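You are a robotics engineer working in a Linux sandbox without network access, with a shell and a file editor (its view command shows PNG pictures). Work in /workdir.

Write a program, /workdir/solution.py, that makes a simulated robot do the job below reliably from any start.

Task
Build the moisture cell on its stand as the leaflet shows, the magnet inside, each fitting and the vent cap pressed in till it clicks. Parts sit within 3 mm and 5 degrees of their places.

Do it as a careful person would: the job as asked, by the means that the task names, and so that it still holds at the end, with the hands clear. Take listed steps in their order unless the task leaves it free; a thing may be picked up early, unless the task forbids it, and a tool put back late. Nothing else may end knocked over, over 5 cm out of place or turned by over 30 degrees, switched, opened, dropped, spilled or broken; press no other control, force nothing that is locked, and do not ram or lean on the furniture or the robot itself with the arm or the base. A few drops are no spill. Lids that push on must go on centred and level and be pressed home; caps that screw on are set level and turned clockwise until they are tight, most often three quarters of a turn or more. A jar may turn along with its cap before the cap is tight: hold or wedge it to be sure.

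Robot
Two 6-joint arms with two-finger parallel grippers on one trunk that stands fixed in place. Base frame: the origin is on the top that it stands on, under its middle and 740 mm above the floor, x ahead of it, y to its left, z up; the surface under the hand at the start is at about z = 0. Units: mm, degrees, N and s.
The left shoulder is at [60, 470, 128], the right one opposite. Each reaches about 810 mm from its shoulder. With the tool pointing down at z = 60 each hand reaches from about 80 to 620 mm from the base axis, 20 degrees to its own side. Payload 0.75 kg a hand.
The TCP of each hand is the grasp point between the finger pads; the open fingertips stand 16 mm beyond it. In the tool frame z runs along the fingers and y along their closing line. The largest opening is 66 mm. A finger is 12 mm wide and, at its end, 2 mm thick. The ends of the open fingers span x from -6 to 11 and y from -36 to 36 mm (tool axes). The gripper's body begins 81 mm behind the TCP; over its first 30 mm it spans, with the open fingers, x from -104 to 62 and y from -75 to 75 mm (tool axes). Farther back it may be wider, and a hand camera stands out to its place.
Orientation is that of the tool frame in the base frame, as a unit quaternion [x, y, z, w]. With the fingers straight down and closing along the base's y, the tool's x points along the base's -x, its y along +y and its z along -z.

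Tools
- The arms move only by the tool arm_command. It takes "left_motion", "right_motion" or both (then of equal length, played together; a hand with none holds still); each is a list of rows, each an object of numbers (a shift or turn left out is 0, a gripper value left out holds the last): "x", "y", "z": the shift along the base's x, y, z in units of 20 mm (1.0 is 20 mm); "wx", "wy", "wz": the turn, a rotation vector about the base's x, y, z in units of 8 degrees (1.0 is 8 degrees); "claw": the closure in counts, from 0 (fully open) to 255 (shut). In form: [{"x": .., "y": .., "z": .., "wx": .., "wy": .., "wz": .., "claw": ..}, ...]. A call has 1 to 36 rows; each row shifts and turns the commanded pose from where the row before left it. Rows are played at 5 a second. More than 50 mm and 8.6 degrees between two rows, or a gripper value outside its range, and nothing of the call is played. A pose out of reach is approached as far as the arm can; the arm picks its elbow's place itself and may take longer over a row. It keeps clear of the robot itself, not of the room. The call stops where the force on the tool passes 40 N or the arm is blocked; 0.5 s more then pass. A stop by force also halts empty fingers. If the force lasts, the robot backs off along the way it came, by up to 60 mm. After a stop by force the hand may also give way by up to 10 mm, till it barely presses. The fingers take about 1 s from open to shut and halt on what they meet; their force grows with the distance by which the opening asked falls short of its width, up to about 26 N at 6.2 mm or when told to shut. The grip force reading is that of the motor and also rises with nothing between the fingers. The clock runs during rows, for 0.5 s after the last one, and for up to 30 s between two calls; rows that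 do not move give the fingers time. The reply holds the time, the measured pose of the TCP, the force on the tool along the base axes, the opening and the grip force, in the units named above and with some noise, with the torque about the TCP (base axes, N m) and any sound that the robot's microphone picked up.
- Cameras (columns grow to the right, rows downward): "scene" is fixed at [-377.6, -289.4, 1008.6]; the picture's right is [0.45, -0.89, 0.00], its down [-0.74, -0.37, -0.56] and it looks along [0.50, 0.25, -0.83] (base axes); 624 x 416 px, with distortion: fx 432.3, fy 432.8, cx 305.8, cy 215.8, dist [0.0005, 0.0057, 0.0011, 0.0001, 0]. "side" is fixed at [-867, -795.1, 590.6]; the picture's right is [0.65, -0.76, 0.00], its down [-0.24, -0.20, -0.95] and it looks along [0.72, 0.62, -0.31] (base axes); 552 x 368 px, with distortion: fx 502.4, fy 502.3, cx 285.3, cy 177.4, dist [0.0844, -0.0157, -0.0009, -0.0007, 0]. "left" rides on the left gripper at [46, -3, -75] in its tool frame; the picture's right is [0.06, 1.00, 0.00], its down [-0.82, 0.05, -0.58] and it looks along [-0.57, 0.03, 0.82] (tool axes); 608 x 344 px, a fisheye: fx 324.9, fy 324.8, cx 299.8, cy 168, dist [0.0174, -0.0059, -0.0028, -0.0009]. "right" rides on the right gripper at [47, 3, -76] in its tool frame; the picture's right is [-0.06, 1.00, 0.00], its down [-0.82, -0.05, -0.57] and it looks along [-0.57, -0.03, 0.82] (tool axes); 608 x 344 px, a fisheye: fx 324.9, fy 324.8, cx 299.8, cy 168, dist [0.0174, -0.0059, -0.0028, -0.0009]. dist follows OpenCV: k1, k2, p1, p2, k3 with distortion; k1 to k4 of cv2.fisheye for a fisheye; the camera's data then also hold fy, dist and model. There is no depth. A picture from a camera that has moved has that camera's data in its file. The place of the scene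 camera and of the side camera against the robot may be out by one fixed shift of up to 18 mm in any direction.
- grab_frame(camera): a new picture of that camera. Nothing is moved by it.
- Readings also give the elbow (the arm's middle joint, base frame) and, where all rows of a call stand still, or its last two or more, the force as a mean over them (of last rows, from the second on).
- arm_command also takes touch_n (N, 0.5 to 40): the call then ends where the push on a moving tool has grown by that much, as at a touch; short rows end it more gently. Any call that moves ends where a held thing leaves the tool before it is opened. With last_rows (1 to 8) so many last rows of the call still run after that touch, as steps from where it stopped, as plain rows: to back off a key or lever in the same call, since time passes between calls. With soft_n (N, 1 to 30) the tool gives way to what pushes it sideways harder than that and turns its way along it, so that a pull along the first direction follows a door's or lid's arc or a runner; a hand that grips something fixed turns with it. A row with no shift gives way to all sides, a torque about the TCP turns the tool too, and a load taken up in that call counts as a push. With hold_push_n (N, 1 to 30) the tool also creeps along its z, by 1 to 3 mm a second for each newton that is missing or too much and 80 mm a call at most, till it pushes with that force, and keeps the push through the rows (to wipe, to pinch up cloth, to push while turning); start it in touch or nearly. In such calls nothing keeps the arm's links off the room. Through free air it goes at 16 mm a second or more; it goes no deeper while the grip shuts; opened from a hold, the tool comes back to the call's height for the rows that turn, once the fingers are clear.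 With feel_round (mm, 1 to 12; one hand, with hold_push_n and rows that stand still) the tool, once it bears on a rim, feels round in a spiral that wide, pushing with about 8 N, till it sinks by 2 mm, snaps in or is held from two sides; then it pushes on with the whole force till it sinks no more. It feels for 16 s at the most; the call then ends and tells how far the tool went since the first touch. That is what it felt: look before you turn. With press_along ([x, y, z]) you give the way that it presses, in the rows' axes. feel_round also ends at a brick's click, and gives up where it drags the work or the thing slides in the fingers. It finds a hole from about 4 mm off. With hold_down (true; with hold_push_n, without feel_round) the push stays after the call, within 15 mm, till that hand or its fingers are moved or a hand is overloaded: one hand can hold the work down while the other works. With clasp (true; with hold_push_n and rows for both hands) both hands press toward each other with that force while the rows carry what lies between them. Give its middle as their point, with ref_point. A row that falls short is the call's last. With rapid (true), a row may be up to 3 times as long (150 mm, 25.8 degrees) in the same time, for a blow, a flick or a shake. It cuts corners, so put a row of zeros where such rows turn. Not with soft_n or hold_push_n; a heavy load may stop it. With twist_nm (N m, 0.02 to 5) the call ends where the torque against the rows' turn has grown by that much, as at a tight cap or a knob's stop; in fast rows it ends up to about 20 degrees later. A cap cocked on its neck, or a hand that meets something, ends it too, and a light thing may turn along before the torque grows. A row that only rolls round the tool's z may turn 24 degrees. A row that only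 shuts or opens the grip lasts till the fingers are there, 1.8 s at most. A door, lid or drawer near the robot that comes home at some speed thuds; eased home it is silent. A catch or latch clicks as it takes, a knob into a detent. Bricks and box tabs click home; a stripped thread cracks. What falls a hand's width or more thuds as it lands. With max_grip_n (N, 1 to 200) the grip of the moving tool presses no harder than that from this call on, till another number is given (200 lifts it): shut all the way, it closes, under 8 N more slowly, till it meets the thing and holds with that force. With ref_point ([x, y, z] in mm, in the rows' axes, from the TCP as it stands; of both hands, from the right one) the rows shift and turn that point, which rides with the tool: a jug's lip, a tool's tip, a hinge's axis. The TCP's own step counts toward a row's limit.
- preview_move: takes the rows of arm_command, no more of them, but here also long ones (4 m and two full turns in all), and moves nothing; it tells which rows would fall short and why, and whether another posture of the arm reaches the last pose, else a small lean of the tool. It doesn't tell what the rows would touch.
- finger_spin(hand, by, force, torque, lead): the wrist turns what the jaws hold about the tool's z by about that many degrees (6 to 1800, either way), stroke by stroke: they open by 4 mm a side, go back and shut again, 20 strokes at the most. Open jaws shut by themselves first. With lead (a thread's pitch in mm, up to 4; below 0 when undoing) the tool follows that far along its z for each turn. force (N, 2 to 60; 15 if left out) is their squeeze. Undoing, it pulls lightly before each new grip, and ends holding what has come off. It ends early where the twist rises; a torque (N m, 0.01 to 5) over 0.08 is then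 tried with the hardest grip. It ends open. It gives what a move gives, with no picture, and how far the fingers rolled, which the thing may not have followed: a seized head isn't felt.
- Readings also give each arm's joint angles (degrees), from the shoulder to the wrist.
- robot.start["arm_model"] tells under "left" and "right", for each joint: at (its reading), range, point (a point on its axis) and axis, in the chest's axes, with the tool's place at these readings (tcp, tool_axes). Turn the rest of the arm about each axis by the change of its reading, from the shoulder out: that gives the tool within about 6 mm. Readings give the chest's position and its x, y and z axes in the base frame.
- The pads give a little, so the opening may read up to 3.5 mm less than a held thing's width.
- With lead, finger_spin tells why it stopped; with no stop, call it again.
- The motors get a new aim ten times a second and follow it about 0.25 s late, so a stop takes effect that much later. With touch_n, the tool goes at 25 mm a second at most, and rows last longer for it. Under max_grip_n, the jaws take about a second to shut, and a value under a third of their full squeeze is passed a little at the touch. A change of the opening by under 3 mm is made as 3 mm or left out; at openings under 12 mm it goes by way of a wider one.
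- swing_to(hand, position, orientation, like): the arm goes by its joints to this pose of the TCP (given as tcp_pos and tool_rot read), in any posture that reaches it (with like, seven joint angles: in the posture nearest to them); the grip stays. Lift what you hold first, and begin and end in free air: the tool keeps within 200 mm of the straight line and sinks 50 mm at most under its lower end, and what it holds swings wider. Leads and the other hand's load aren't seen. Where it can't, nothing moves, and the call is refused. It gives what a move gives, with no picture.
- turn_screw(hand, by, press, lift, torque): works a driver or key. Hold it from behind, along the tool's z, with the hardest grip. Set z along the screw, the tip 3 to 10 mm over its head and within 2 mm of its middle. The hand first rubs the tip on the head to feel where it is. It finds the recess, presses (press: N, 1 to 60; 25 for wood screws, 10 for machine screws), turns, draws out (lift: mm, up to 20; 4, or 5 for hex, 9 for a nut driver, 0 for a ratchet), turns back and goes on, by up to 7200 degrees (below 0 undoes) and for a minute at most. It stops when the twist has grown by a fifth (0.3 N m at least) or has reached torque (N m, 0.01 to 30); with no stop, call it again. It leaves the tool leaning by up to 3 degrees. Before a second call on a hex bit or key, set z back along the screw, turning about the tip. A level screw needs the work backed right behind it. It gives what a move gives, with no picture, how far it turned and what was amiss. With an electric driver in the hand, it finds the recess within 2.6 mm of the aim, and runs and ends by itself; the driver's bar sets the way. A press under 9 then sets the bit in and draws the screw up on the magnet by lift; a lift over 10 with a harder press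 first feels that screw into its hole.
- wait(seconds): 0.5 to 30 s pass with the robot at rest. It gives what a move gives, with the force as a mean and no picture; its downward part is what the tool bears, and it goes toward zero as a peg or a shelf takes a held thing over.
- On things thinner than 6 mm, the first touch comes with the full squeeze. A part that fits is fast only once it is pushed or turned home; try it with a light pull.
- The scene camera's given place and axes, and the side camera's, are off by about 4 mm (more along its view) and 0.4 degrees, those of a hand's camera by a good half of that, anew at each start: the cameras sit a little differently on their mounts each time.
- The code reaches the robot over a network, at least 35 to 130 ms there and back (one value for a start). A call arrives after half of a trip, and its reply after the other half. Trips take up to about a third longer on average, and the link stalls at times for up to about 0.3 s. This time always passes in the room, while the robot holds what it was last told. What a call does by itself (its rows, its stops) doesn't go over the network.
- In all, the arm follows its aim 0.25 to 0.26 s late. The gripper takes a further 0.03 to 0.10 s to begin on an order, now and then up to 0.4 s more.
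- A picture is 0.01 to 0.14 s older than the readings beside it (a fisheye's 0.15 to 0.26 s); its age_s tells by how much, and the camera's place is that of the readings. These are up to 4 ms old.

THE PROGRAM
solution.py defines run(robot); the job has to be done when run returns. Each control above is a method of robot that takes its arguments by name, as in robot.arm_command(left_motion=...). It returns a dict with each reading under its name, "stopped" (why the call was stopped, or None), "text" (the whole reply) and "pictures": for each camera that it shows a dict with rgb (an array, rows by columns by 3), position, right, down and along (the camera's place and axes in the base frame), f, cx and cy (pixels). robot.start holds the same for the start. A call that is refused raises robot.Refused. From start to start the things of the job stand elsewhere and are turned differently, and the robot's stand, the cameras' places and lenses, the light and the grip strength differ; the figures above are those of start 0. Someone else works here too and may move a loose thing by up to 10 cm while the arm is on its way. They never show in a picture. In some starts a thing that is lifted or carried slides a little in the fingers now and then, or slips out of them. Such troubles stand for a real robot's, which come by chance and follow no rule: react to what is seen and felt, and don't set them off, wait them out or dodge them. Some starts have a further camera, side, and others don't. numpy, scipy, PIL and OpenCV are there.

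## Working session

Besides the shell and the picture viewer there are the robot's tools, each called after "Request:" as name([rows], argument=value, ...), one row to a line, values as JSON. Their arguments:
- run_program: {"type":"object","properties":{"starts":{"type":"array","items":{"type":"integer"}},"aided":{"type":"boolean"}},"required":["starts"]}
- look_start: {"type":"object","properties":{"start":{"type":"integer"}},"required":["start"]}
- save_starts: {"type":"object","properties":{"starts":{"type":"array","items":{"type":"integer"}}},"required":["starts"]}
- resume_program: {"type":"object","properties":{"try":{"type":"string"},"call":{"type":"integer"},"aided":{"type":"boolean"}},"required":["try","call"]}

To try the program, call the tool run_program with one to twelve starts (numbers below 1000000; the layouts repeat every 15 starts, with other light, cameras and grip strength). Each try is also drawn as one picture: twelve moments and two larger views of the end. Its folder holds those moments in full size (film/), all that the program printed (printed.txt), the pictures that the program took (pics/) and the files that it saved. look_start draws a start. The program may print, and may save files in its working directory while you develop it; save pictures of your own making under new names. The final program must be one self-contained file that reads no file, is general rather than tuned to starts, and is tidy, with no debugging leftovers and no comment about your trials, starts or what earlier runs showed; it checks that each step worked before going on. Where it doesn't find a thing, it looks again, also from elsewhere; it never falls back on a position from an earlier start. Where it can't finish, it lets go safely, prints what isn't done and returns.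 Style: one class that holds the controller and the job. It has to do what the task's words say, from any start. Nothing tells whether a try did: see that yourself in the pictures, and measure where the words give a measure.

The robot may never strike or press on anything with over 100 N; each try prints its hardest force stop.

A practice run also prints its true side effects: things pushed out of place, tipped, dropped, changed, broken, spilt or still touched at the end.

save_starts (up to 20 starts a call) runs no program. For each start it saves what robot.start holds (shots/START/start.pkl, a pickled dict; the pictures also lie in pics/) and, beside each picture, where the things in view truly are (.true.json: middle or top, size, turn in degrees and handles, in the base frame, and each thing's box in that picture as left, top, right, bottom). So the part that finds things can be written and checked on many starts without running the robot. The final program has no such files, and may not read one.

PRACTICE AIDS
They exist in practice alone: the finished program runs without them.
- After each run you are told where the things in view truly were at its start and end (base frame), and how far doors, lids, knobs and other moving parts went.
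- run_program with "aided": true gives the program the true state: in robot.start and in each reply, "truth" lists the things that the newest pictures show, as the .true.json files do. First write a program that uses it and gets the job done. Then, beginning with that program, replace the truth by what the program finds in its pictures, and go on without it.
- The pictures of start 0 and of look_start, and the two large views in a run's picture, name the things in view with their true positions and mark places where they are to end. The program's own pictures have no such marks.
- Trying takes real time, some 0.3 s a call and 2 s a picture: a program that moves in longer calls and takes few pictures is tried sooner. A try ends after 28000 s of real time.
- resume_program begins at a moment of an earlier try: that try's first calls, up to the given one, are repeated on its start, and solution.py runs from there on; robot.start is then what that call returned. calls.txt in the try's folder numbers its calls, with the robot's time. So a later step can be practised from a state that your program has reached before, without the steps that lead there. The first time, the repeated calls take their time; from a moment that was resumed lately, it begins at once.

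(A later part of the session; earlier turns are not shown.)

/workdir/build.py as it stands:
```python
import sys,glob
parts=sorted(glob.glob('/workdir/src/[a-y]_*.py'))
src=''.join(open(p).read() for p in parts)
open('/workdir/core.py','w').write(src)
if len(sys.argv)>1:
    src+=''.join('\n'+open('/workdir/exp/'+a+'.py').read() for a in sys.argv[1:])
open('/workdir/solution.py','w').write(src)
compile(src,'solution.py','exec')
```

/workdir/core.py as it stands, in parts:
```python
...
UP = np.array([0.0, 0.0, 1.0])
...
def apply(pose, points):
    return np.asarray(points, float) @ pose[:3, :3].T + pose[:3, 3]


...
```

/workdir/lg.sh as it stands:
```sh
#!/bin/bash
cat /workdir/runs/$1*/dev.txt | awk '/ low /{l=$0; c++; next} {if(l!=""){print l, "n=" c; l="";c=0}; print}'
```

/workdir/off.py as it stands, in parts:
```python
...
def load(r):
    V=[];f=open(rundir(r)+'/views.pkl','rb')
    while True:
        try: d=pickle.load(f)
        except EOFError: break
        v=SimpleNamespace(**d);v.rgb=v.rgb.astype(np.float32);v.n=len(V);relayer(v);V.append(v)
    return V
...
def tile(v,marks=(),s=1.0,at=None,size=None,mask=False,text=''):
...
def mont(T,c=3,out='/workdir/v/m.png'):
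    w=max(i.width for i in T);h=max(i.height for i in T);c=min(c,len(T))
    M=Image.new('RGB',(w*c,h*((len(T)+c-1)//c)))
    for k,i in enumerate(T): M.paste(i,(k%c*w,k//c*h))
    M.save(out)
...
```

Request:
resume_program(try="029_start31", call=683, aided=true)

```text
start 31: the program ran to its end; ended at 1464 s after 99 calls; force stops 0; side effects: none; picture: runs/031_start31/film.png
truly, at the start (base frame, mm): titration vessel middle [162.0, 133.0, 43.0], turned -59.0 degrees; cell lid middle [39.0, 287.0, 14.0], turned 179.0 degrees; stirring magnet middle [-3.0, -192.0, 4.0], turned 91.0 degrees; septum stopper middle [169.0, -194.0, 96.0], turned 82.0 degrees; dosing tip middle [153.0, -306.0, 78.0], turned 82.0 degrees; drain tip middle [163.0, -231.0, 72.0], turned 82.0 degrees; platinum electrode middle [174.0, -157.0, 85.0], turned 82.0 degrees; drying tube middle [158.0, -269.0, 128.0], turned 82.0 degrees; vent cap middle [246.0, -259.0, 12.0], turned 63.0 degrees; fitting holder middle [163.0, -231.0, 46.0], turned -98.0 degrees; leaflet middle [451.0, 220.0, 133.0], turned -70.0 degrees; small parts holder middle [60.0, -225.0, 11.0], turned -90.0 degrees; bottle cap middle [725.0, 507.0, 227.0], turned -93.0 degrees
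truly, at the end (base frame, mm): titration vessel middle [154.0, 0.0, 105.0], turned -66.0 degrees; cell lid middle [172.0, 1.0, 154.0], turned -90.0 degrees; stirring magnet middle [153.0, 9.0, 70.0], turned 115.0 degrees; septum stopper middle [155.0, 1.0, 164.0], turned -106.0 degrees; dosing tip middle [139.0, 17.0, 146.0], turned 175.0 degrees; drain tip middle [138.0, -15.0, 140.0], turned 100.0 degrees; platinum electrode middle [171.0, 17.0, 153.0], turned 144.0 degrees; drying tube middle [171.0, -16.0, 196.0], turned -121.0 degrees; vent cap middle [171.0, -16.0, 248.0], turned -130.0 degrees; fitting holder middle [163.0, -228.0, 46.0], turned -98.0 degrees; leaflet middle [451.0, 220.0, 133.0], turned -70.0 degrees; small parts holder middle [60.0, -225.0, 11.0], turned -90.0 degrees
```

```bash
cd /workdir; ./lg.sh 031 | grep -v holder | cut -c1-220; tail -5 runs/031*/printed.txt
```

```text
  sight vent cap [-21.6 -13.2   7.0] 180 match 0.41 sight 1.0 view 0 [0.28, 0.28, 0.38, 0.41]
  candidates vent cap [(0.5, [135.0, 262.0, 12.0], 90), (0.3, [22.0, -97.0, 15.0], 180), (0.2, [21.0, -100.0, 12.0], 90), (0.1, [22.0, -100.0, 8.0], 0)]
  sight vent cap [-14.6  -3.3  -0.0] 90 match 0.0 sight 1.0 view 2 [0.0, 0.0, 0.0, 0.0]
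  sight vent cap [ 1.4 -3.3 -0.0] 180 match 0.86 sight 1.0 view 3 [0.86, 0.72, 0.53, 0.86]
  sight vent cap [-1.0 -0.7 -0.0] 180 match 1.0 sight 1.0 view 4 [1.0]
  confirm vent cap [  23.7 -101.0   16.8] 180 180 0.91 over 1.77
plan vent cap right 21.05 [113.4   9.8 130.8 -61.0  35.0 -66.6] lean 36.0 24
  sight vent cap [-1.5 -0.2  0.0] 180 match 1.0 sight 1.0 view 5 [1.0]
       low [-1.1 -6.4  4.5] [-1.0  0.5  2.3] n=5
  grip miss [-0.1  0.4 -0.7  0.3 -0.2 -0.2] moved [ 0.3  0.1  0.6  0.0  0.2 -0.4] op 22.0
  placing -inf 0.0
  PUT BACK 22.0 [ 247.5 -120.0   12.0]
   rebase 710 right [-1.9 -4.2 -0.1] q2 80.34
      T 713 vent cap true-believed [ 9.3  2.0  2.3] tilt 90 bel 89.94
  cell 6 [ 0.0  0.0  0.0  0.0  0.0  0.0] 0.0 0.0
  load 6 [-1.2 -0.0  0.1 -0.0  0.1 -0.0] 0.56 | [ 2.2  1.2  0.3 -0.6  0.1  0.1] 0.46 
       low [-6.2 -3.2 -4.0] [-1.7 -1.1  1.1] n=8
  sight vent cap [ 1.3  3.9 -0.0] 90 match 0.91 sight 1.0 view 7 [0.91, 0.53, 0.91, 0.59]
  sight vent cap [-0.1 -0.3  0.0] 90 match 0.88 sight 1.0 view 8 [0.88]
  confirm vent cap [ 248.8 -116.4   12.3] -2 90 0.9 over 0.29
plan vent cap right 28.87 [  64.1   18.3  105.9   -1.4   53.3 -112.9] lean 0.0 24
  sight vent cap [-0.7 -0.3 -0.0] 90 match 0.85 sight 1.0 view 9 [0.85]
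       low [-10.5 -14.4   5.6] [ 0.3 -2.1  1.5] n=5
  grip miss [-0.9  1.5 -0.6 -0.0 -0.0  0.3] moved [-0.0 -0.3  0.1 -0.0  0.0 -0.0] op 22.6
  placing 22.95 0.0
      T 751 vent cap true-believed [ 8.1  2.1  0.9] tilt 0 bel 0.26
  cell 10 [ 0.0  0.0  0.0  0.0  0.0  0.0] 0.0 0.0
  load 10 [-0.1 -0.1  0.9 -0.0  0.0 -0.0] 0.23 | [ 0.3  0.9 -8.7 -0.2  0.5  0.4] 0.42 
       low [ 2.1  1.8  4.1] [-0.6  1.1  1.9] n=11
press right 26.71 [77.7 16.0 60.0 -1.9 89.5  4.2] 12.0
   rebase 767 right [ 1.8  1.5  0.0] q2 52.87
  cell 11 [ 0.1 -0.2  0.0  0.0 -0.0  0.3] 0.78 0.72
       low [ 1.1 -1.4 65.4] [ 1.8  6.2  6.2] n=4
       push 12 [162.9 -18.5 260.7] [  1.9   3.6  14.1]
       push 19 [163.1 -20.1 260.3] [ 0.9 -2.7 14.9]
   call 779 {} {'heard': 'snap'}
       push 26 [163.3 -19.9 259.8] [  2.3   4.3  25.6]
RESULT True
```

```bash
cd /workdir; python3 build.py dev full
```

```text
(no output)
```

Request:
run_program(starts=[39,17,28,44,45,46,47,48,49,50,51,52], aided=true)

```text
start 39: the program ran to its end; ended at 1009 s after 565 calls; force stops 0; side effects: none; picture: runs/032_start39/film.png
truly, at the start (base frame, mm): titration vessel middle [186.0, 239.0, 43.0], turned -62.0 degrees; cell lid middle [8.0, 252.0, 14.0], turned -168.0 degrees; stirring magnet middle [190.0, -88.0, 4.0], turned -72.0 degrees; septum stopper middle [283.0, -159.0, 96.0], turned 87.0 degrees; dosing tip middle [278.0, -272.0, 78.0], turned 87.0 degrees; drain tip middle [281.0, -196.0, 72.0], turned 87.0 degrees; platinum electrode middle [285.0, -121.0, 85.0], turned 87.0 degrees; drying tube middle [280.0, -234.0, 128.0], turned 87.0 degrees; vent cap middle [1.0, -168.0, 12.0], turned -42.0 degrees; fitting holder middle [281.0, -196.0, 46.0], turned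 -93.0 degrees; leaflet middle [399.0, 366.0, 133.0], turned -81.0 degrees; small parts holder middle [60.0, -125.0, 11.0], turned -90.0 degrees
truly, at the end (base frame, mm): titration vessel middle [154.0, 100.0, 105.0], turned -72.0 degrees; cell lid middle [172.0, 100.0, 154.0], turned -89.0 degrees; stirring magnet middle [148.0, 103.0, 70.0], turned -33.0 degrees; septum stopper middle [154.0, 100.0, 164.0], turned -75.0 degrees; dosing tip middle [138.0, 116.0, 146.0], turned 111.0 degrees; drain tip middle [138.0, 83.0, 140.0], turned -147.0 degrees; platinum electrode middle [170.0, 116.0, 153.0], turned -5.0 degrees; drying tube middle [171.0, 83.0, 196.0], turned 127.0 degrees; vent cap middle [171.0, 83.0, 248.0], turned 49.0 degrees; leaflet middle [399.0, 366.0, 133.0], turned -81.0 degrees; fitting holder middle [281.0, -196.0, 46.0], turned -93.0 degrees
The cell is built.

start 17: the program ran to its end; ended at 1042 s after 585 calls; force stops 1, the hardest at 49 N; side effects: none; picture: runs/032_start17/film.png
truly, at the start (base frame, mm): titration vessel middle [127.0, 130.0, 43.0], turned -23.0 degrees; cell lid middle [121.0, 284.0, 14.0], turned -100.0 degrees; stirring magnet middle [18.0, -260.0, 16.0], turned -174.0 degrees; septum stopper middle [167.0, -282.0, 96.0], turned 121.0 degrees; dosing tip middle [225.0, -379.0, 78.0], turned 121.0 degrees; drain tip middle [186.0, -314.0, 72.0], turned 121.0 degrees; platinum electrode middle [147.0, -250.0, 85.0], turned 121.0 degrees; drying tube middle [205.0, -347.0, 128.0], turned 121.0 degrees; vent cap middle [92.0, -145.0, 12.0], turned -86.0 degrees; leaflet middle [405.0, 223.0, 133.0], turned -83.0 degrees; fitting holder middle [186.0, -314.0, 46.0], turned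 -59.0 degrees; bottle cap middle [725.0, 507.0, 227.0], turned -93.0 degrees; bottle cap middle [734.0, 412.0, 197.0], turned -71.0 degrees; reagent bottle middle [725.0, 507.0, 154.0], turned -93.0 degrees; reagent bottle middle [734.0, 412.0, 139.0], turned -71.0 degrees
truly, at the end (base frame, mm): titration vessel middle [154.0, 0.0, 105.0], turned 6.0 degrees; cell lid middle [172.0, 0.0, 154.0], turned -89.0 degrees; stirring magnet middle [140.0, -2.0, 70.0], turned -117.0 degrees; septum stopper middle [155.0, 0.0, 164.0], turned -84.0 degrees; dosing tip middle [138.0, 16.0, 146.0], turned 140.0 degrees; drain tip middle [139.0, -17.0, 140.0], turned -110.0 degrees; platinum electrode middle [171.0, 16.0, 153.0], turned 78.0 degrees; drying tube middle [171.0, -16.0, 196.0], turned 171.0 degrees; vent cap middle [171.0, -16.0, 248.0], turned -33.0 degrees; fitting holder middle [186.0, -314.0, 46.0], turned -59.0 degrees; leaflet middle [405.0, 223.0, 133.0], turned -83.0 degrees; small parts holder middle [32.0, -259.0, 11.0], turned -59.0 degrees
The cell is built.

start 28: the program ran to its end; ended at 1047 s after 605 calls; force stops 0; side effects: none; picture: runs/032_start28/film.png
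truly, at the start (base frame, mm): titration vessel middle [196.0, 165.0, 43.0], turned 122.0 degrees; cell lid middle [114.0, 313.0, 14.0], turned -90.0 degrees; stirring magnet middle [38.0, -115.0, 4.0], turned -1.0 degrees; septum stopper middle [257.0, -258.0, 96.0], turned 77.0 degrees; dosing tip middle [232.0, -369.0, 78.0], turned 77.0 degrees; drain tip middle [249.0, -295.0, 72.0], turned 77.0 degrees; platinum electrode middle [266.0, -221.0, 85.0], turned 77.0 degrees; drying tube middle [240.0, -332.0, 128.0], turned 77.0 degrees; vent cap middle [187.0, -81.0, 12.0], turned 108.0 degrees; fitting holder middle [249.0, -295.0, 46.0], turned -103.0 degrees; bottle cap middle [725.0, 507.0, 227.0], turned -93.0 degrees; leaflet middle [421.0, 201.0, 133.0], turned -104.0 degrees; bottle cap middle [734.0, 412.0, 197.0], turned -71.0 degrees; reagent bottle middle [725.0, 507.0, 154.0], turned -93.0 degrees; reagent bottle middle [734.0, 412.0, 139.0], turned -71.0 degrees; bottle cap middle [734.0, 749.0, 227.0], turned -74.0 degrees
truly, at the end (base frame, mm): titration vessel middle [154.0, 0.0, 105.0], turned 115.0 degrees; cell lid middle [172.0, 0.0, 154.0], turned -89.0 degrees; stirring magnet middle [170.0, -8.0, 70.0], turned -131.0 degrees; septum stopper middle [154.0, 0.0, 164.0], turned -84.0 degrees; dosing tip middle [138.0, 16.0, 146.0], turned 129.0 degrees; drain tip middle [138.0, -17.0, 140.0], turned -130.0 degrees; platinum electrode middle [171.0, 16.0, 153.0], turned 48.0 degrees; drying tube middle [171.0, -16.0, 196.0], turned 129.0 degrees; vent cap middle [171.0, -16.0, 248.0], turned 125.0 degrees; fitting holder middle [248.0, -294.0, 46.0], turned -103.0 degrees; leaflet middle [421.0, 201.0, 133.0], turned -104.0 degrees
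The cell is built.

start 44: the program ran to its end; ended at 1023 s after 601 calls; force stops 0; side effects: none; picture: runs/032_start44/film.png
truly, at the start (base frame, mm): titration vessel middle [21.0, 241.0, 43.0], turned -177.0 degrees; cell lid middle [228.0, 442.0, 14.0], turned -6.0 degrees; stirring magnet middle [390.0, -85.0, 4.0], turned -41.0 degrees; septum stopper middle [192.0, -101.0, 96.0], turned 79.0 degrees; dosing tip middle [171.0, -212.0, 78.0], turned 79.0 degrees; drain tip middle [185.0, -138.0, 72.0], turned 79.0 degrees; platinum electrode middle [200.0, -64.0, 85.0], turned 79.0 degrees; drying tube middle [178.0, -175.0, 128.0], turned 79.0 degrees; vent cap middle [138.0, 192.0, 12.0], turned -141.0 degrees; fitting holder middle [185.0, -138.0, 46.0], turned -101.0 degrees; leaflet middle [449.0, 393.0, 133.0], turned -97.0 degrees; small parts holder middle [60.0, -125.0, 11.0], turned -90.0 degrees
truly, at the end (base frame, mm): titration vessel middle [154.0, 100.0, 105.0], turned -150.0 degrees; cell lid middle [172.0, 99.0, 154.0], turned -89.0 degrees; stirring magnet middle [166.0, 93.0, 70.0], turned 78.0 degrees; septum stopper middle [155.0, 99.0, 164.0], turned 112.0 degrees; dosing tip middle [138.0, 115.0, 146.0], turned 141.0 degrees; drain tip middle [139.0, 83.0, 140.0], turned -147.0 degrees; platinum electrode middle [171.0, 116.0, 153.0], turned -17.0 degrees; drying tube middle [171.0, 83.0, 196.0], turned 91.0 degrees; vent cap middle [172.0, 83.0, 248.0], turned -116.0 degrees; leaflet middle [449.0, 393.0, 133.0], turned -97.0 degrees; fitting holder middle [185.0, -138.0, 46.0], turned -101.0 degrees
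The cell is built.

start 45: the program ran to its end; ended at 967 s after 536 calls; force stops 0; side effects: none; picture: runs/032_start45/film.png
truly, at the start (base frame, mm): titration vessel middle [25.0, 120.0, 43.0], turned 48.0 degrees; cell lid middle [127.0, 314.0, 14.0], turned 144.0 degrees; stirring magnet middle [-3.0, -227.0, 4.0], turned -98.0 degrees; septum stopper middle [177.0, -177.0, 96.0], turned 91.0 degrees; dosing tip middle [179.0, -290.0, 78.0], turned 91.0 degrees; drain tip middle [177.0, -214.0, 72.0], turned 91.0 degrees; platinum electrode middle [176.0, -139.0, 85.0], turned 91.0 degrees; drying tube middle [178.0, -252.0, 128.0], turned 91.0 degrees; vent cap middle [247.0, -190.0, 12.0], turned 150.0 degrees; bottle cap middle [725.0, 507.0, 227.0], turned -93.0 degrees; fitting holder middle [177.0, -214.0, 46.0], turned -89.0 degrees; bottle cap middle [734.0, 412.0, 197.0], turned -71.0 degrees; leaflet middle [473.0, 182.0, 133.0], turned -102.0 degrees; reagent bottle middle [725.0, 507.0, 154.0], turned -93.0 degrees; reagent bottle middle [734.0, 412.0, 139.0], turned -71.0 degrees; small parts holder middle [60.0, -225.0, 11.0], turned -90.0 degrees
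truly, at the end (base frame, mm): titration vessel middle [154.0, 0.0, 105.0], turned 92.0 degrees; cell lid middle [172.0, 0.0, 154.0], turned -89.0 degrees; stirring magnet middle [149.0, -2.0, 70.0], turned -104.0 degrees; septum stopper middle [155.0, 0.0, 164.0], turned -101.0 degrees; dosing tip middle [138.0, 16.0, 146.0], turned 129.0 degrees; drain tip middle [139.0, -17.0, 140.0], turned -115.0 degrees; platinum electrode middle [171.0, 16.0, 153.0], turned 46.0 degrees; drying tube middle [171.0, -16.0, 196.0], turned 122.0 degrees; vent cap middle [171.0, -16.0, 248.0], turned 42.0 degrees; fitting holder middle [177.0, -214.0, 46.0], turned -89.0 degrees; leaflet middle [473.0, 182.0, 133.0], turned -102.0 degrees; small parts holder middle [60.0, -225.0, 11.0], turned -90.0 degrees
The cell is built.

start 46: the program ran to its end; ended at 950 s after 537 calls; force stops 0; side effects: none; picture: runs/032_start46/film.png
truly, at the start (base frame, mm): titration vessel middle [162.0, 133.0, 43.0], turned -59.0 degrees; cell lid middle [39.0, 287.0, 14.0], turned 178.0 degrees; stirring magnet middle [-3.0, -192.0, 4.0], turned 91.0 degrees; septum stopper middle [168.0, -195.0, 96.0], turned 82.0 degrees; dosing tip middle [153.0, -306.0, 78.0], turned 82.0 degrees; drain tip middle [163.0, -231.0, 72.0], turned 82.0 degrees; platinum electrode middle [174.0, -157.0, 85.0], turned 82.0 degrees; drying tube middle [158.0, -269.0, 128.0], turned 82.0 degrees; vent cap middle [246.0, -259.0, 12.0], turned 63.0 degrees; leaflet middle [451.0, 220.0, 133.0], turned -70.0 degrees; fitting holder middle [163.0, -231.0, 46.0], turned -98.0 degrees; bottle cap middle [725.0, 507.0, 227.0], turned -93.0 degrees
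truly, at the end (base frame, mm): titration vessel middle [154.0, 0.0, 105.0], turned -67.0 degrees; cell lid middle [172.0, 0.0, 154.0], turned -89.0 degrees; stirring magnet middle [156.0, 7.0, 70.0], turned 91.0 degrees; septum stopper middle [155.0, 0.0, 164.0], turned 79.0 degrees; dosing tip middle [138.0, 16.0, 146.0], turned 130.0 degrees; drain tip middle [138.0, -17.0, 140.0], turned -141.0 degrees; platinum electrode middle [171.0, 16.0, 153.0], turned 48.0 degrees; drying tube middle [171.0, -16.0, 196.0], turned 98.0 degrees; vent cap middle [171.0, -16.0, 248.0], turned -20.0 degrees; fitting holder middle [163.0, -231.0, 46.0], turned -98.0 degrees; leaflet middle [451.0, 220.0, 133.0], turned -70.0 degrees
The cell is built.

start 47: the program ran to its end; ended at 1026 s after 561 calls; force stops 0; side effects: none; picture: runs/032_start47/film.png
truly, at the start (base frame, mm): titration vessel middle [127.0, 130.0, 43.0], turned -23.0 degrees; cell lid middle [121.0, 284.0, 14.0], turned -100.0 degrees; stirring magnet middle [18.0, -260.0, 16.0], turned -174.0 degrees; septum stopper middle [167.0, -282.0, 96.0], turned 121.0 degrees; dosing tip middle [225.0, -379.0, 78.0], turned 121.0 degrees; drain tip middle [186.0, -314.0, 72.0], turned 121.0 degrees; platinum electrode middle [147.0, -249.0, 85.0], turned 121.0 degrees; drying tube middle [205.0, -346.0, 128.0], turned 121.0 degrees; vent cap middle [92.0, -145.0, 12.0], turned -86.0 degrees; fitting holder middle [186.0, -314.0, 46.0], turned -59.0 degrees; leaflet middle [405.0, 223.0, 133.0], turned -83.0 degrees; bottle cap middle [725.0, 507.0, 227.0], turned -93.0 degrees; bottle cap middle [734.0, 412.0, 197.0], turned -71.0 degrees; reagent bottle middle [725.0,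 507.0, 154.0], turned -93.0 degrees; reagent bottle middle [734.0, 412.0, 139.0], turned -71.0 degrees; small parts holder middle [33.0, -260.0, 11.0], turned -59.0 degrees
truly, at the end (base frame, mm): titration vessel middle [155.0, -1.0, 105.0], turned 18.0 degrees; cell lid middle [172.0, -1.0, 154.0], turned -88.0 degrees; stirring magnet middle [137.0, 1.0, 70.0], turned 80.0 degrees; septum stopper middle [155.0, -1.0, 164.0], turned -98.0 degrees; dosing tip middle [138.0, 14.0, 146.0], turned 131.0 degrees; drain tip middle [139.0, -18.0, 140.0], turned -134.0 degrees; platinum electrode middle [171.0, 15.0, 153.0], turned 77.0 degrees; drying tube middle [171.0, -17.0, 196.0], turned 162.0 degrees; vent cap middle [171.0, -17.0, 248.0], turned -28.0 degrees; fitting holder middle [185.0, -314.0, 46.0], turned -59.0 degrees; leaflet middle [405.0, 223.0, 133.0], turned -83.0 degrees; small parts holder middle [33.0, -260.0, 11.0], turned -59.0 degrees
The cell is built.

start 48: the program ran to its end; ended at 1603 s after 797 calls; force stops 0; side effects: cell vent on the floor; picture: runs/032_start48/film.png
truly, at the start (base frame, mm): titration vessel middle [215.0, 139.0, 43.0], turned -148.0 degrees; cell lid middle [88.0, 263.0, 14.0], turned -171.0 degrees; stirring magnet middle [141.0, -131.0, 4.0], turned -152.0 degrees; septum stopper middle [184.0, -248.0, 96.0], turned 90.0 degrees; dosing tip middle [184.0, -361.0, 78.0], turned 90.0 degrees; drain tip middle [184.0, -285.0, 72.0], turned 90.0 degrees; platinum electrode middle [184.0, -210.0, 85.0], turned 90.0 degrees; drying tube middle [184.0, -323.0, 128.0], turned 90.0 degrees; vent cap middle [255.0, -379.0, 12.0], turned -142.0 degrees; fitting holder middle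 [184.0, -285.0, 46.0], turned -90.0 degrees; leaflet middle [438.0, 256.0, 133.0], turned -102.0 degrees; small parts holder middle [60.0, -225.0, 11.0], turned -90.0 degrees; bottle cap middle [725.0, 507.0, 227.0], turned -93.0 degrees
truly, at the end (base frame, mm): titration vessel middle [155.0, -1.0, 105.0], turned -127.0 degrees; cell lid middle [172.0, -1.0, 154.0], turned -89.0 degrees; stirring magnet middle [137.0, 1.0, 70.0], turned -102.0 degrees; septum stopper middle [155.0, -1.0, 164.0], turned -98.0 degrees; dosing tip middle [138.0, 15.0, 146.0], turned 122.0 degrees; drain tip middle [139.0, -18.0, 140.0], turned -117.0 degrees; platinum electrode middle [171.0, 16.0, 153.0], turned 61.0 degrees; drying tube middle [172.0, -17.0, 196.0], turned 131.0 degrees; vent cap middle [-242.0, -982.0, -728.0], turned 103.0 degrees; fitting holder middle [184.0, -285.0, 46.0], turned -90.0 degrees; leaflet middle [438.0, 256.0, 133.0], turned -102.0 degrees; small parts holder middle [60.0, -225.0, 11.0], turned -90.0 degrees
Not fitted: vent cap

start 49: the program ran to its end; ended at 1069 s after 605 calls; force stops 0; side effects: none; picture: runs/032_start49/film.png
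truly, at the start (base frame, mm): titration vessel middle [182.0, 51.0, 43.0], turned -141.0 degrees; cell lid middle [56.0, 131.0, 14.0], turned -3.0 degrees; stirring magnet middle [127.0, -215.0, 4.0], turned -37.0 degrees; septum stopper middle [271.0, -306.0, 96.0], turned 69.0 degrees; dosing tip middle [231.0, -412.0, 78.0], turned 69.0 degrees; drain tip middle [258.0, -341.0, 72.0], turned 69.0 degrees; platinum electrode middle [284.0, -271.0, 85.0], turned 69.0 degrees; drying tube middle [244.0, -376.0, 128.0], turned 69.0 degrees; vent cap middle [61.0, -158.0, 12.0], turned -132.0 degrees; fitting holder middle [258.0, -341.0, 46.0], turned -111.0 degrees; bath thermometer middle [240.0, 805.0, 101.0], turned 90.0 degrees; leaflet middle [410.0, 145.0, 133.0], turned -87.0 degrees; bottle cap middle [725.0, 407.0, 227.0], turned -93.0 degrees
truly, at the end (base frame, mm): titration vessel middle [155.0, -101.0, 105.0], turned -150.0 degrees; cell lid middle [172.0, -101.0, 154.0], turned -89.0 degrees; stirring magnet middle [155.0, -97.0, 70.0], turned -58.0 degrees; septum stopper middle [155.0, -101.0, 164.0], turned -101.0 degrees; dosing tip middle [138.0, -85.0, 146.0], turned 133.0 degrees; drain tip middle [139.0, -118.0, 140.0], turned -122.0 degrees; platinum electrode middle [170.0, -84.0, 153.0], turned 51.0 degrees; drying tube middle [171.0, -117.0, 196.0], turned 128.0 degrees; vent cap middle [171.0, -117.0, 248.0], turned -61.0 degrees; fitting holder middle [258.0, -341.0, 46.0], turned -111.0 degrees; leaflet middle [410.0, 145.0, 133.0], turned -87.0 degrees
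The cell is built.

start 50: the program ran to its end; ended at 1046 s after 567 calls; force stops 0; side effects: none; picture: runs/032_start50/film.png
truly, at the start (base frame, mm): titration vessel middle [21.0, 297.0, 43.0], turned -169.0 degrees; cell lid middle [258.0, 297.0, 14.0], turned -42.0 degrees; stirring magnet middle [163.0, -325.0, 4.0], turned 131.0 degrees; septum stopper middle [249.0, -94.0, 96.0], turned 61.0 degrees; dosing tip middle [194.0, -193.0, 78.0], turned 61.0 degrees; drain tip middle [231.0, -126.0, 72.0], turned 61.0 degrees; platinum electrode middle [268.0, -61.0, 85.0], turned 61.0 degrees; drying tube middle [213.0, -160.0, 128.0], turned 61.0 degrees; vent cap middle [37.0, -228.0, 12.0], turned 179.0 degrees; leaflet middle [500.0, 303.0, 133.0], turned -92.0 degrees; bottle cap middle [734.0, 512.0, 197.0], turned -71.0 degrees; bottle cap middle [725.0, 607.0, 227.0], turned -93.0 degrees; fitting holder middle [231.0, -126.0, 46.0], turned -119.0 degrees; reagent bottle middle [734.0, 512.0, 139.0], turned -71.0 degrees; reagent bottle middle [725.0, 607.0, 154.0], turned -93.0 degrees
truly, at the end (base frame, mm): titration vessel middle [154.0, 100.0, 105.0], turned -120.0 degrees; cell lid middle [172.0, 100.0, 154.0], turned -89.0 degrees; septum stopper middle [154.0, 100.0, 164.0], turned 87.0 degrees; dosing tip middle [138.0, 116.0, 146.0], turned 122.0 degrees; drain tip middle [138.0, 83.0, 140.0], turned -111.0 degrees; platinum electrode middle [171.0, 116.0, 153.0], turned -35.0 degrees; drying tube middle [171.0, 84.0, 196.0], turned 81.0 degrees; vent cap middle [171.0, 84.0, 248.0], turned -49.0 degrees; leaflet middle [500.0, 303.0, 133.0], turned -92.0 degrees; fitting holder middle [230.0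, -126.0, 46.0], turned -119.0 degrees
The cell is built.

start 51: the program ran to its end; ended at 1027 s after 578 calls; force stops 0; side effects: none; picture: runs/032_start51/film.png
truly, at the start (base frame, mm): titration vessel middle [148.0, 192.0, 43.0], turned 121.0 degrees; cell lid middle [6.0, 208.0, 14.0], turned -90.0 degrees; stirring magnet middle [88.0, -323.0, 4.0], turned 68.0 degrees; septum stopper middle [257.0, -169.0, 96.0], turned 124.0 degrees; dosing tip middle [320.0, -263.0, 78.0], turned 124.0 degrees; drain tip middle [278.0, -200.0, 72.0], turned 124.0 degrees; platinum electrode middle [235.0, -138.0, 85.0], turned 124.0 degrees; drying tube middle [299.0, -231.0, 128.0], turned 124.0 degrees; vent cap middle [20.0, -135.0, 12.0], turned -36.0 degrees; leaflet middle [357.0, 359.0, 133.0], turned -101.0 degrees; fitting holder middle [278.0, -200.0, 46.0], turned -56.0 degrees; small parts holder middle [77.0, -280.0, 11.0], turned -119.0 degrees; bottle cap middle [725.0, 507.0, 227.0], turned -93.0 degrees
truly, at the end (base frame, mm): titration vessel middle [155.0, -1.0, 105.0], turned 122.0 degrees; cell lid middle [172.0, 0.0, 154.0], turned -89.0 degrees; stirring magnet middle [163.0, 0.0, 70.0], turned 92.0 degrees; septum stopper middle [155.0, -1.0, 164.0], turned -93.0 degrees; dosing tip middle [138.0, 15.0, 146.0], turned 131.0 degrees; drain tip middle [139.0, -17.0, 140.0], turned -121.0 degrees; platinum electrode middle [171.0, 16.0, 153.0], turned 90.0 degrees; drying tube middle [171.0, -17.0, 196.0], turned 172.0 degrees; vent cap middle [171.0, -17.0, 248.0], turned -63.0 degrees; leaflet middle [357.0, 359.0, 133.0], turned -101.0 degrees; fitting holder middle [277.0, -200.0, 46.0], turned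 -56.0 degrees; small parts holder middle [60.0, -269.0, 11.0], turned -119.0 degrees
The cell is built.

start 52: the program ran to its end; ended at 1275 s after 714 calls; force stops 0; side effects: none; picture: runs/032_start52/film.png
truly, at the start (base frame, mm): titration vessel middle [20.0, 243.0, 43.0], turned -99.0 degrees; cell lid middle [244.0, 306.0, 14.0], turned -61.0 degrees; stirring magnet middle [11.0, -225.0, 4.0], turned -99.0 degrees; septum stopper middle [216.0, -62.0, 96.0], turned 58.0 degrees; dosing tip middle [155.0, -157.0, 78.0], turned 58.0 degrees; drain tip middle [196.0, -93.0, 72.0], turned 58.0 degrees; platinum electrode middle [236.0, -30.0, 85.0], turned 58.0 degrees; drying tube middle [176.0, -125.0, 128.0], turned 58.0 degrees; vent cap middle [265.0, -238.0, 12.0], turned 127.0 degrees; leaflet middle [459.0, 374.0, 133.0], turned -96.0 degrees; bottle cap middle [734.0, 512.0, 197.0], turned -71.0 degrees; bottle cap middle [725.0, 607.0, 227.0], turned -93.0 degrees; reagent bottle middle [734.0, 512.0, 139.0], turned -71.0 degrees; reagent bottle middle [725.0, 607.0, 154.0], turned -93.0 degrees; fitting holder middle [196.0, -93.0, 46.0], turned -122.0 degrees
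truly, at the end (base frame, mm): titration vessel middle [154.0, 100.0, 105.0], turned -66.0 degrees; cell lid middle [172.0, 101.0, 154.0], turned -90.0 degrees; stirring magnet middle [149.0, 109.0, 70.0], turned -114.0 degrees; septum stopper middle [154.0, 101.0, 164.0], turned 100.0 degrees; dosing tip middle [138.0, 117.0, 146.0], turned 134.0 degrees; drain tip middle [138.0, 84.0, 140.0], turned -156.0 degrees; platinum electrode middle [171.0, 117.0, 153.0], turned -37.0 degrees; drying tube middle [171.0, 84.0, 196.0], turned 70.0 degrees; vent cap middle [171.0, 84.0, 248.0], turned 127.0 degrees; leaflet middle [459.0, 374.0, 133.0], turned -96.0 degrees
The cell is built.
```

```bash
cd /workdir; ./lg.sh 032_start48 | sed -n '/checkpoint drying tube/,$p' | grep -v holder | cut -c1-200 | head -40; echo; for s in 17 50 52; do echo "#### $s"; ./lg.sh 032_start$s | grep -E "BLOCK|SHORT|SLID|PUT|LOST|FAIL|EXCEPTION|MOVED|stopped|thud|magnet inside" | cut -c1-200; done
```

```text
== checkpoint drying tube 521 t 937.3 real 1147.11
  sight vent cap [ 4.4 -3.6 -4.0] 0 match 1.0 sight 1.0 view 80 [0.59, 1.0, 0.56, 1.0]
  sight vent cap [-1.5 -0.3  0.0] 0 match 1.0 sight 1.0 view 81 [1.0]
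  confirm vent cap [ 257.9 -378.6   12.4] 0 0 1.0 over 4.38
plan vent cap right 53.84 [  18.3   -2.1  135.8    8.4   61.7 -156.8] lean 15.0 24
  sight vent cap [-1.7 -0.9  0.0] 0 match 0.95 sight 1.0 view 82 [0.95]
       low [ 2.9  0.2 -5.3] [ 0.8  0.7  1.6] n=6
  grip miss [ 0.4 -0.1  0.4 -0.4  0.1 -0.5] moved [-0.1  0.4  1.3  0.1  0.1  0.1] op 22.0
  placing 25.5 0.0
      T 542 vent cap true-believed [ 1.6 -2.4  1.4] tilt 0 bel 0.91
  cell 83 [-0.1  0.3 -0.0 -0.0 -0.0  0.2] 0.68 0.83
  load 83 [ 0.0  0.1  0.1  0.0 -0.0  0.0] 0.46 | [ 0.2  0.9  0.2  0.4 -0.2  0.3] 0.5 
       low [ -0.1 -12.9  28.4] [-0.3  1.9  1.7] n=10
  BLOCKED 5.34 start 8 aside (0, 0)
      T 557 vent cap true-believed [-1.0  0.7  1.3] tilt 1 bel 1.23
  cell 84 [ 1.2 -0.3  0.1  0.0  0.0 -0.3] 0.71 0.33
  load 84 [-0.3  0.3 -0.6 -0.1 -0.0 -0.0] 0.44 | [-0.9 -0.2 -0.9 -0.3  0.3 -0.2] 0.44 
       low [ 1.5 -5.2 25.7] [ 1.4  8.7  8.6] n=11
   call 570 {} {'heard': 'thud'}
   call 571 {} {'heard': 'thud, thud, thud'}
press right 27.58 [76.0 16.5 59.3 -0.3 94.1  1.1] 12.0
  cell 85 [-0.3  0.5 -0.0 -0.0 -0.0  0.3] 0.9 0.78
       low [ -0.9  -0.5 -10.5] [ 2.3  6.2  2.9] n=7
  sight vent cap [ -5.7 -21.7   7.0] 180 match 0.41 sight 1.0 view 86 [0.38, 0.38, 0.35, 0.41]
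  candidates vent cap [(0.2, [197.0, 176.0, 12.0], 90), (0.1, [161.0, 137.0, 15.0], 180)]
  sight vent cap [-12.9  -0.6   0.0] 90 match 0.0 sight 1.0 view 88 [0.0, 0.0, 0.0, 0.0]
  sight vent cap [-11.0 -24.2   0.0] 180 match 0.0 sight 1.0 view 89 [0.0, 0.0, 0.0, 0.0]
  candidates vent cap []
  candidates vent cap [(0.3, [129.0, 229.0, 12.0], 90), (0.3, [164.0, 198.0, 12.0], 90)]
  sight vent cap [ 0.4  7.3 -0.0] 90 match 0.0 sight 1.0 view 92 [0.0, 0.0, 0.0, 0.0]
  sight vent cap [ 13.8 -12.3   0.0] 90 match 0.0 sight 1.0 view 93 [0.0, 0.0, 0.0, 0.0]
  candidates vent cap [(0.3, [147.0, 433.0, 12.0], 90), (0.1, [142.0, 445.0, 15.0], 180), (0.1, [143.0, 431.0, 8.0], 0)]
  sight vent cap [-3.0  0.7  3.0] 180 match 0.23 sight 1.0 view 95 [0.09, 0.1, 0.15, 0.23]
  sight vent cap [ 2.4 -9.6 -0.0] 180 match 0.18 sight 1.0 view 96 [0.18, 0.1, 0.09, 0.18]
  candidates vent cap [(0.3, [226.0, 137.0, 12.0], 90), (0.1, [224.0, 135.0, 15.0], 180)]
  sight vent cap [ 9.3  5.3 -0.0] 90 match 0.0 sight 1.0 view 98 [0.0, 0.0, 0.0, 0.0]
  sight vent cap [ 0.8  6.7  0.0] 180 match 0.0 sight 1.0 view 99 [0.0, 0.0, 0.0, 0.0]
  candidates vent cap [(0.4, [134.0, 211.0, 12.0], 90), (0.0, [165.0, 176.0, 8.0], 0)]
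  sight vent cap [ 9.2 23.3 -0.0] 90 match 0.0 sight 1.0 view 101 [0.0, 0.0, 0.0, 0.0]
  sight vent cap [17.1 -3.2  0.0] 0 match 0.0 sight 1.0 view 102 [0.0, 0.0, 0.0, 0.0]

#### 17
   call 118 {} {'stopped': 'stopped in row 1 (right hand): the force on the tool passed its limit at 49 N (the readings are from after the stop); the commanded pose is now the measured one', 'stopped 
  TAKE FAILED
  magnet inside 39 [-14.9  -0.6  -0.4   2.0   2.7  62.1] 0.9 1.0
      T MOVED 583 arm_command drying tube [172.0 -19.0 196.0] -> [171.0 -16.0 196.0] tilt 0 yaw 171.0
      T MOVED 583 arm_command vent cap [172.0 -20.0 248.0] -> [171.0 -16.0 248.0] tilt 0 yaw -33.0
#### 50
  magnet inside 37 [ 2.0  3.9 -0.8  0.8 -1.3 61.4] 1.0 1.0
      T MOVED 512 arm_command septum stopper [ 155.0   97.0  164.0] -> [ 154.0  100.0  164.0] tilt 0 yaw 87.0
      T MOVED 565 arm_command septum stopper [ 155.0   97.0  165.0] -> [ 154.0  100.0  164.0] tilt 0 yaw 87.0
      T MOVED 565 arm_command drying tube [ 172.0   81.0  196.0] -> [ 171.0   84.0  196.0] tilt 0 yaw 81.0
      T MOVED 565 arm_command vent cap [ 172.0   80.0  248.0] -> [ 171.0   84.0  248.0] tilt 0 yaw -49.0
#### 52
  PUT BACK 7.0 [  60.0 -270.0    4.0]
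  PUT BACK 7.0 [  60.0 -270.0    4.0]
      T MOVED 184 arm_command magnet [  53.0 -270.0    4.0] -> [  50.0 -271.0    4.0] tilt 0 yaw -72.0
  magnet inside 44 [-5.2  7.3 -1.6  2.4  0.4 65.9] 0.87 1.0
   call 221 {} {'stopped': 'stopped in row 16 (left hand): the held thing left the tool; the commanded pose is now the measured one', 'stopped in row 16 (left hand)': 'the held thing left the tool; th
  LOST [ 231.0  300.4   50.7] 0.0 True False
  BLOCKED 9.53 start 12.0 aside (0, 0)
  BLOCKED 9.51 start 12.0 aside (0, 1.3)
  BLOCKED 9.31 start 12.0 aside (0, -1.3)
  BLOCKED 9.52 start 12.0 aside (1.3, 0)
  BLOCKED 9.12 start 12.0 aside (-1.3, 0)
```

```bash
cd /workdir; sed -n '/checkpoint drying tube/,/^press/p' runs/032_start48/dev.txt | grep -E "low|BLOCK|T " | tail -26; echo; ./lg.sh 032_start17 | sed -n '/checkpoint vessel/,/checkpoint magnet/p' | cut -c1-200 | grep -v "holder" | head -30; echo;  ./lg.sh 032_start52 | sed -n '/checkpoint vessel/,/checkpoint magnet/p' | cut -c1-200 | grep -v "holder"; ./lg.sh 032_start52 | grep -B8 -A22 -m1 BLOCKED | cut -c1-200
```

```text
       low [-0.1  0.4 18.6] [ 0.9  0.4  1.1]
       low [ 2.9  0.2 -5.3] [ 0.8  0.7  1.6]
      T 542 vent cap true-believed [ 1.6 -2.4  1.4] tilt 0 bel 0.91
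       low [  2.1  -2.5 125.0] [ 1.7  6.8  3.1]
       low [   2.1    3.2  113.2] [ 1.7  6.3  3.1]
       low [ 1.1 -7.6 82.0] [ 2.7  7.0  3.3]
       low [ 3.1 -2.8 80.2] [ 1.6  4.7  2.3]
       low [-14.9   7.5  57.4] [ 1.9  7.1  3.5]
       low [ 4.3 -5.1 39.0] [ 2.3  5.9  3.2]
       low [-3.2  0.8 37.2] [ 0.6  4.0  2.1]
       low [-2.7  4.5 28.6] [ 1.9  6.1  4.7]
       low [ 0.3 -9.6 28.5] [-0.3  1.8  3.6]
       low [ -0.1 -12.9  28.4] [-0.3  1.9  1.7]
  BLOCKED 5.34 start 8 aside (0, 0)
      T 557 vent cap true-believed [-1.0  0.7  1.3] tilt 1 bel 1.23
       low [   0.4    4.8  108.5] [  1.9  11.0   4.2]
       low [ -7.2  -5.8 102.0] [  0.9  10.1   5.3]
       low [-3.4  0.8 82.1] [  1.9  10.3   5.1]
       low [-3.1  0.8 70.0] [  1.2  11.6   5.9]
       low [-0.3  4.9 52.0] [  1.0  10.8   5.7]
       low [ -1.3 -10.2  41.8] [  1.7  10.2   4.9]
       low [ 1.0 -5.7 29.9] [  0.7  10.7   4.1]
       low [ 3.1 -0.1 26.0] [ 1.4  8.3  5.0]
       low [ 3.1 -1.0 26.2] [  1.4  10.3   6.2]
       low [ 2.0 -0.3 25.4] [ 1.2  8.0  6.9]
       low [ 1.5 -5.2 25.7] [ 1.4  8.7  8.6]

== checkpoint vessel 98 t 214.0 real 459.6
  sight magnet [ 0.3  0.4  0.0] 0 match 1.0 sight 1.0 view 32 [1.0, 1.0]
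  sight magnet [-0.1 -0.7  0.0] 0 match 1.0 sight 1.0 view 33 [1.0]
  confirm magnet [  13.4 -259.9   19.8] -174 0 1.0 over 3.83
plan magnet right 15.56 [103.0 -12.2 144.8   0.1  46.2 -85.9] lean 0.0 8
  sight magnet [-1.4  0.1  0.0] 0 match 1.0 sight 1.0 view 34 [1.0]
       low [-5.5 -0.2  1.2] [  0.3 -10.0  28.5] n=9
   call 118 {} {'stopped': 'stopped in row 1 (right hand): the force on the tool passed its limit at 49 N (the readings are from after the stop); the commanded pose is now the measured one', 'stopped 
   rebase 118 right [-1.8 -4.5  5.8] q2 145.29
  grip miss [-0.5  0.2 -0.1  0.8 -0.3 -0.9] moved [-0.1  1.3  1.2 -0.5 -0.0  0.1] op 13.0
  TAKE FAILED
  sight magnet [ 1.5 -0.3  0.0] 0 match 1.0 sight 1.0 view 35 [1.0, 1.0]
  sight magnet [-0.0  0.1  0.0] 0 match 1.0 sight 1.0 view 36 [1.0]
  confirm magnet [  13.8 -259.9   17.9] -172 0 1.0 over 1.92
plan magnet right 22.26 [101.4 -12.2 145.0   0.1  46.1  91.3] lean 0.0 8
  sight magnet [ 0.6 -1.2  0.0] 0 match 1.0 sight 1.0 view 37 [1.0]
       low [-0.6 -1.9 -4.7] [ 0.2 -1.4  5.4] n=6
  grip miss [ 0.1 -0.2  0.5  0.1 -0.0 -0.0] moved [ 0.1  0.9  0.1 -0.2 -0.0 -0.0] op 7.2
  placing 10.41 7.0
   rebase 141 right [-0.8  4.5 -1.7] q2 60.62
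      T 143 magnet true-believed [ 5.2 -0.9  0.4] tilt 5 bel 0.87
       low [  0.9  -4.3 -25.2] [ 0.2  1.3  2.5] n=8
  magnet inside 39 [-14.9  -0.6  -0.4   2.0   2.7  62.1] 0.9 1.0
== checkpoint magnet 160 t 365.9 real 615.43

== checkpoint vessel 95 t 216.7 real 442.66
  sight magnet [ 2.3  0.7  0.0] 0 match 1.0 sight 1.0 view 32 [1.0, 1.0]
  sight magnet [-0.2 -0.3  0.0] 0 match 1.0 sight 1.0 view 33 [1.0]
  confirm magnet [  16.5 -225.9    6.0] 82 0 1.0 over 2.04
plan magnet right 24.13 [102.3 -10.5 147.4  -6.9  35.1  28.7] lean 12.0 8
  sight magnet [ 0.3 -0.1  0.0] 0 match 1.0 sight 1.0 view 34 [1.0]
       low [ -5.2   9.2 -10.6] [-1.2  0.9  2.8] n=6
  grip miss [-0.6  0.6  1.2 -0.2  0.1 -0.3] moved [ 0.1 -1.7  0.3  0.4 -0.3  0.4] op 7.0
  placing -inf 0.0
  PUT BACK 7.0 [  60.0 -270.0    4.0]
      T 117 magnet true-believed [-7.2  1.0 -0.3] tilt 1 bel 0.27
       low [-3.5  5.3  6.0] [ -0.4 -10.8  33.7] n=9
  sight magnet [-1.7  1.3  0.0] 0 match 1.0 sight 1.0 view 36 [1.0, 1.0]
  sight magnet [-0.3 -0.7  0.0] 0 match 1.0 sight 1.0 view 37 [1.0]
  confirm magnet [  58.4 -269.5    4.8] 91 0 1.0 over 0.83
plan magnet right 20.69 [ 89.1  -3.4 140.0   1.5  58.2  -0.5] lean 12.0 8
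  sight magnet [-0.3  0.1  0.0] 0 match 1.0 sight 1.0 view 38 [1.0]
       low [ 5.6 -2.7 -4.0] [ 0.2  0.4  2.0] n=6
  grip miss [ 0.2 -0.6  0.4 -0.1 -0.1  0.1] moved [-0.5  0.8  0.1 -0.3 -0.2 -0.0] op 7.0
  placing -1.11 14.0
   rebase 149 right [-0.2 -0.4 -2.8] q2 17.66
  PUT BACK 7.0 [  60.0 -270.0    4.0]
   rebase 151 right [-0.6 -1.9  6.6] q2 133.91
      T 153 magnet true-believed [-7.3 -0.0 -0.5] tilt 2 bel 0.0
       low [ 2.2  5.7  6.8] [ 0.3 -0.9 21.9] n=9
  sight magnet [-0.1  0.4  0.0] 0 match 1.0 sight 1.0 view 40 [1.0, 1.0]
  sight magnet [-0.5 -0.4  0.0] 0 match 1.0 sight 1.0 view 41 [1.0]
  confirm magnet [  59.9 -270.2    5.1] 90 0 1.0 over 1.1
plan magnet right 19.31 [ 84.1 -20.1 156.2   9.9  35.9 -28.9] lean 12.0 8
  sight magnet [ 0.5 -0.4  0.0] 0 match 0.97 sight 1.0 view 42 [0.97]
       low [ -4.6  -0.4 -10.0] [ 0.3  1.0  7.0] n=6
      T MOVED 184 arm_command magnet [  53.0 -270.0    4.0] -> [  50.0 -271.0    4.0] tilt 0 yaw -72.0
  grip miss [ 0.1  0.6  1.0  0.7  0.0 -0.3] moved [-0.1  2.6 -0.1 -0.4  0.0 -0.0] op 7.3
  placing -2.65 7.0
      T 188 magnet true-believed [-1.3 -1.4  0.4] tilt 1 bel 0.7
       low [  4.8   1.0 -20.2] [ 0.5  7.9  1.9] n=10
  magnet inside 44 [-5.2  7.3 -1.6  2.4  0.4 65.9] 0.87 1.0
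== checkpoint magnet 205 t 459.6 real 669.31
  sight rack [ 0.0  1.3  0.0] 0 match 0.96 sight 0.32 view 79 [0.96]
       low [ 0.9  3.3 -5.5] [ 0.8  0.7  2.7] n=6
  grip miss [-0.0  0.1  0.6  0.3 -0.1 -0.3] moved [ 0.3  0.4  0.1  0.3 -0.1  0.1] op 20.6
  placing 30.08 0.0
      T 542 drying tube true-believed [-1.5 -0.1  0.7] tilt 4 bel 0.14
  cell 80 [-0.6 -0.4  0.3  0.0 -0.0 -0.2] 0.7 0.58
  load 80 [ 0.1  0.0  1.0 -0.0  0.1  0.0] 0.13 | [ 0.8 -0.8  1.0 -0.3 -0.3 -0.3] 0.16 
       low [  2.3   7.9  65.3] [ 2.2  9.2  5.8] n=11
  BLOCKED 9.53 start 12.0 aside (0, 0)
      T 558 drying tube true-believed [-2.3 -0.1  1.0] tilt 4 bel 0.32
  cell 81 [-0.1 -0.1  0.2  0.0 -0.0  0.1] 0.69 0.6
  load 81 [ 0.1  0.0  0.7 -0.0  0.1  0.0] 0.17 | [ 1.2 -0.9  1.2 -0.2 -0.4 -0.3] 0.36 
       low [-10.0   7.2  65.1] [ 1.6  7.4  4.5] n=10
  BLOCKED 9.51 start 12.0 aside (0, 1.3)
      T 571 drying tube true-believed [-2.0 -0.4  0.6] tilt 4 bel 0.32
  cell 82 [ 0.1 -0.1  0.1 -0.0 -0.0 -0.3] 0.72 0.62
  load 82 [ 0.1  0.1  1.0 -0.1  0.1 -0.0] 0.35 | [ 1.4  1.3 -4.0  0.2 -0.5  0.4] 0.17 
       low [ 1.9 -3.2 63.1] [ 1.5  5.7  1.8] n=13
  BLOCKED 9.31 start 12.0 aside (0, -1.3)
      T 587 drying tube true-believed [-2.6  0.4  1.4] tilt 4 bel 0.32
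  cell 83 [ 0.5 -0.5  0.0  0.0 -0.0  0.3] 0.64 0.6
  load 83 [ 0.1  0.0  0.8 -0.0  0.2 -0.0] 0.22 | [ 1.1 -1.3 -3.4 -0.3 -0.5 -0.5] 0.28 
       low [-5.8 11.4 65.2] [ 2.8  7.1  6.5] n=14
  BLOCKED 9.52 start 12.0 aside (1.3, 0)
      T 608 drying tube true-believed [-2.0  0.2  0.9] tilt 4 bel 0.32
  cell 84 [-0.1  0.6  0.1 -0.0 -0.0 -0.1] 0.72 0.6
  load 84 [ 0.1 -0.0  1.1  0.0  0.1  0.0] 0.17 | [ 1.2 -1.2  1.1 -0.4 -0.4 -0.5] 0.25 
       low [  5.8   7.0  61.2] [ 1.0  4.4  2.4] n=12
  BLOCKED 9.12 start 12.0 aside (-1.3, 0)
      T 627 drying tube true-believed [-2.1 -0.2  0.9] tilt 4 bel 0.2
  cell 85 [-0.1 -0.3  0.0 -0.0 -0.0 -0.0] 0.67 0.6
```

```bash
cd /workdir; cat > /tmp/d.py <<'E'
from off import *
V=load('032_start48')
T=[]
for i in (83,84):
    v=V[i];P=v.tool@v.grasp
    T.append(tile(v,[(cap_shape,P),(tube_shape,v.things['drying tube'])],s=3,at=P[:3,3],size=170))
v=V[85];T.append(tile(v,[(tube_shape,v.things['drying tube'])],s=3,at=apply(v.things['drying tube'],UP*84),size=170))
mont(T,3)
E
python3 build.py;PYTHONPATH=.:$PYTHONPATH python3 /tmp/d.py
```

```text
(no output)
```

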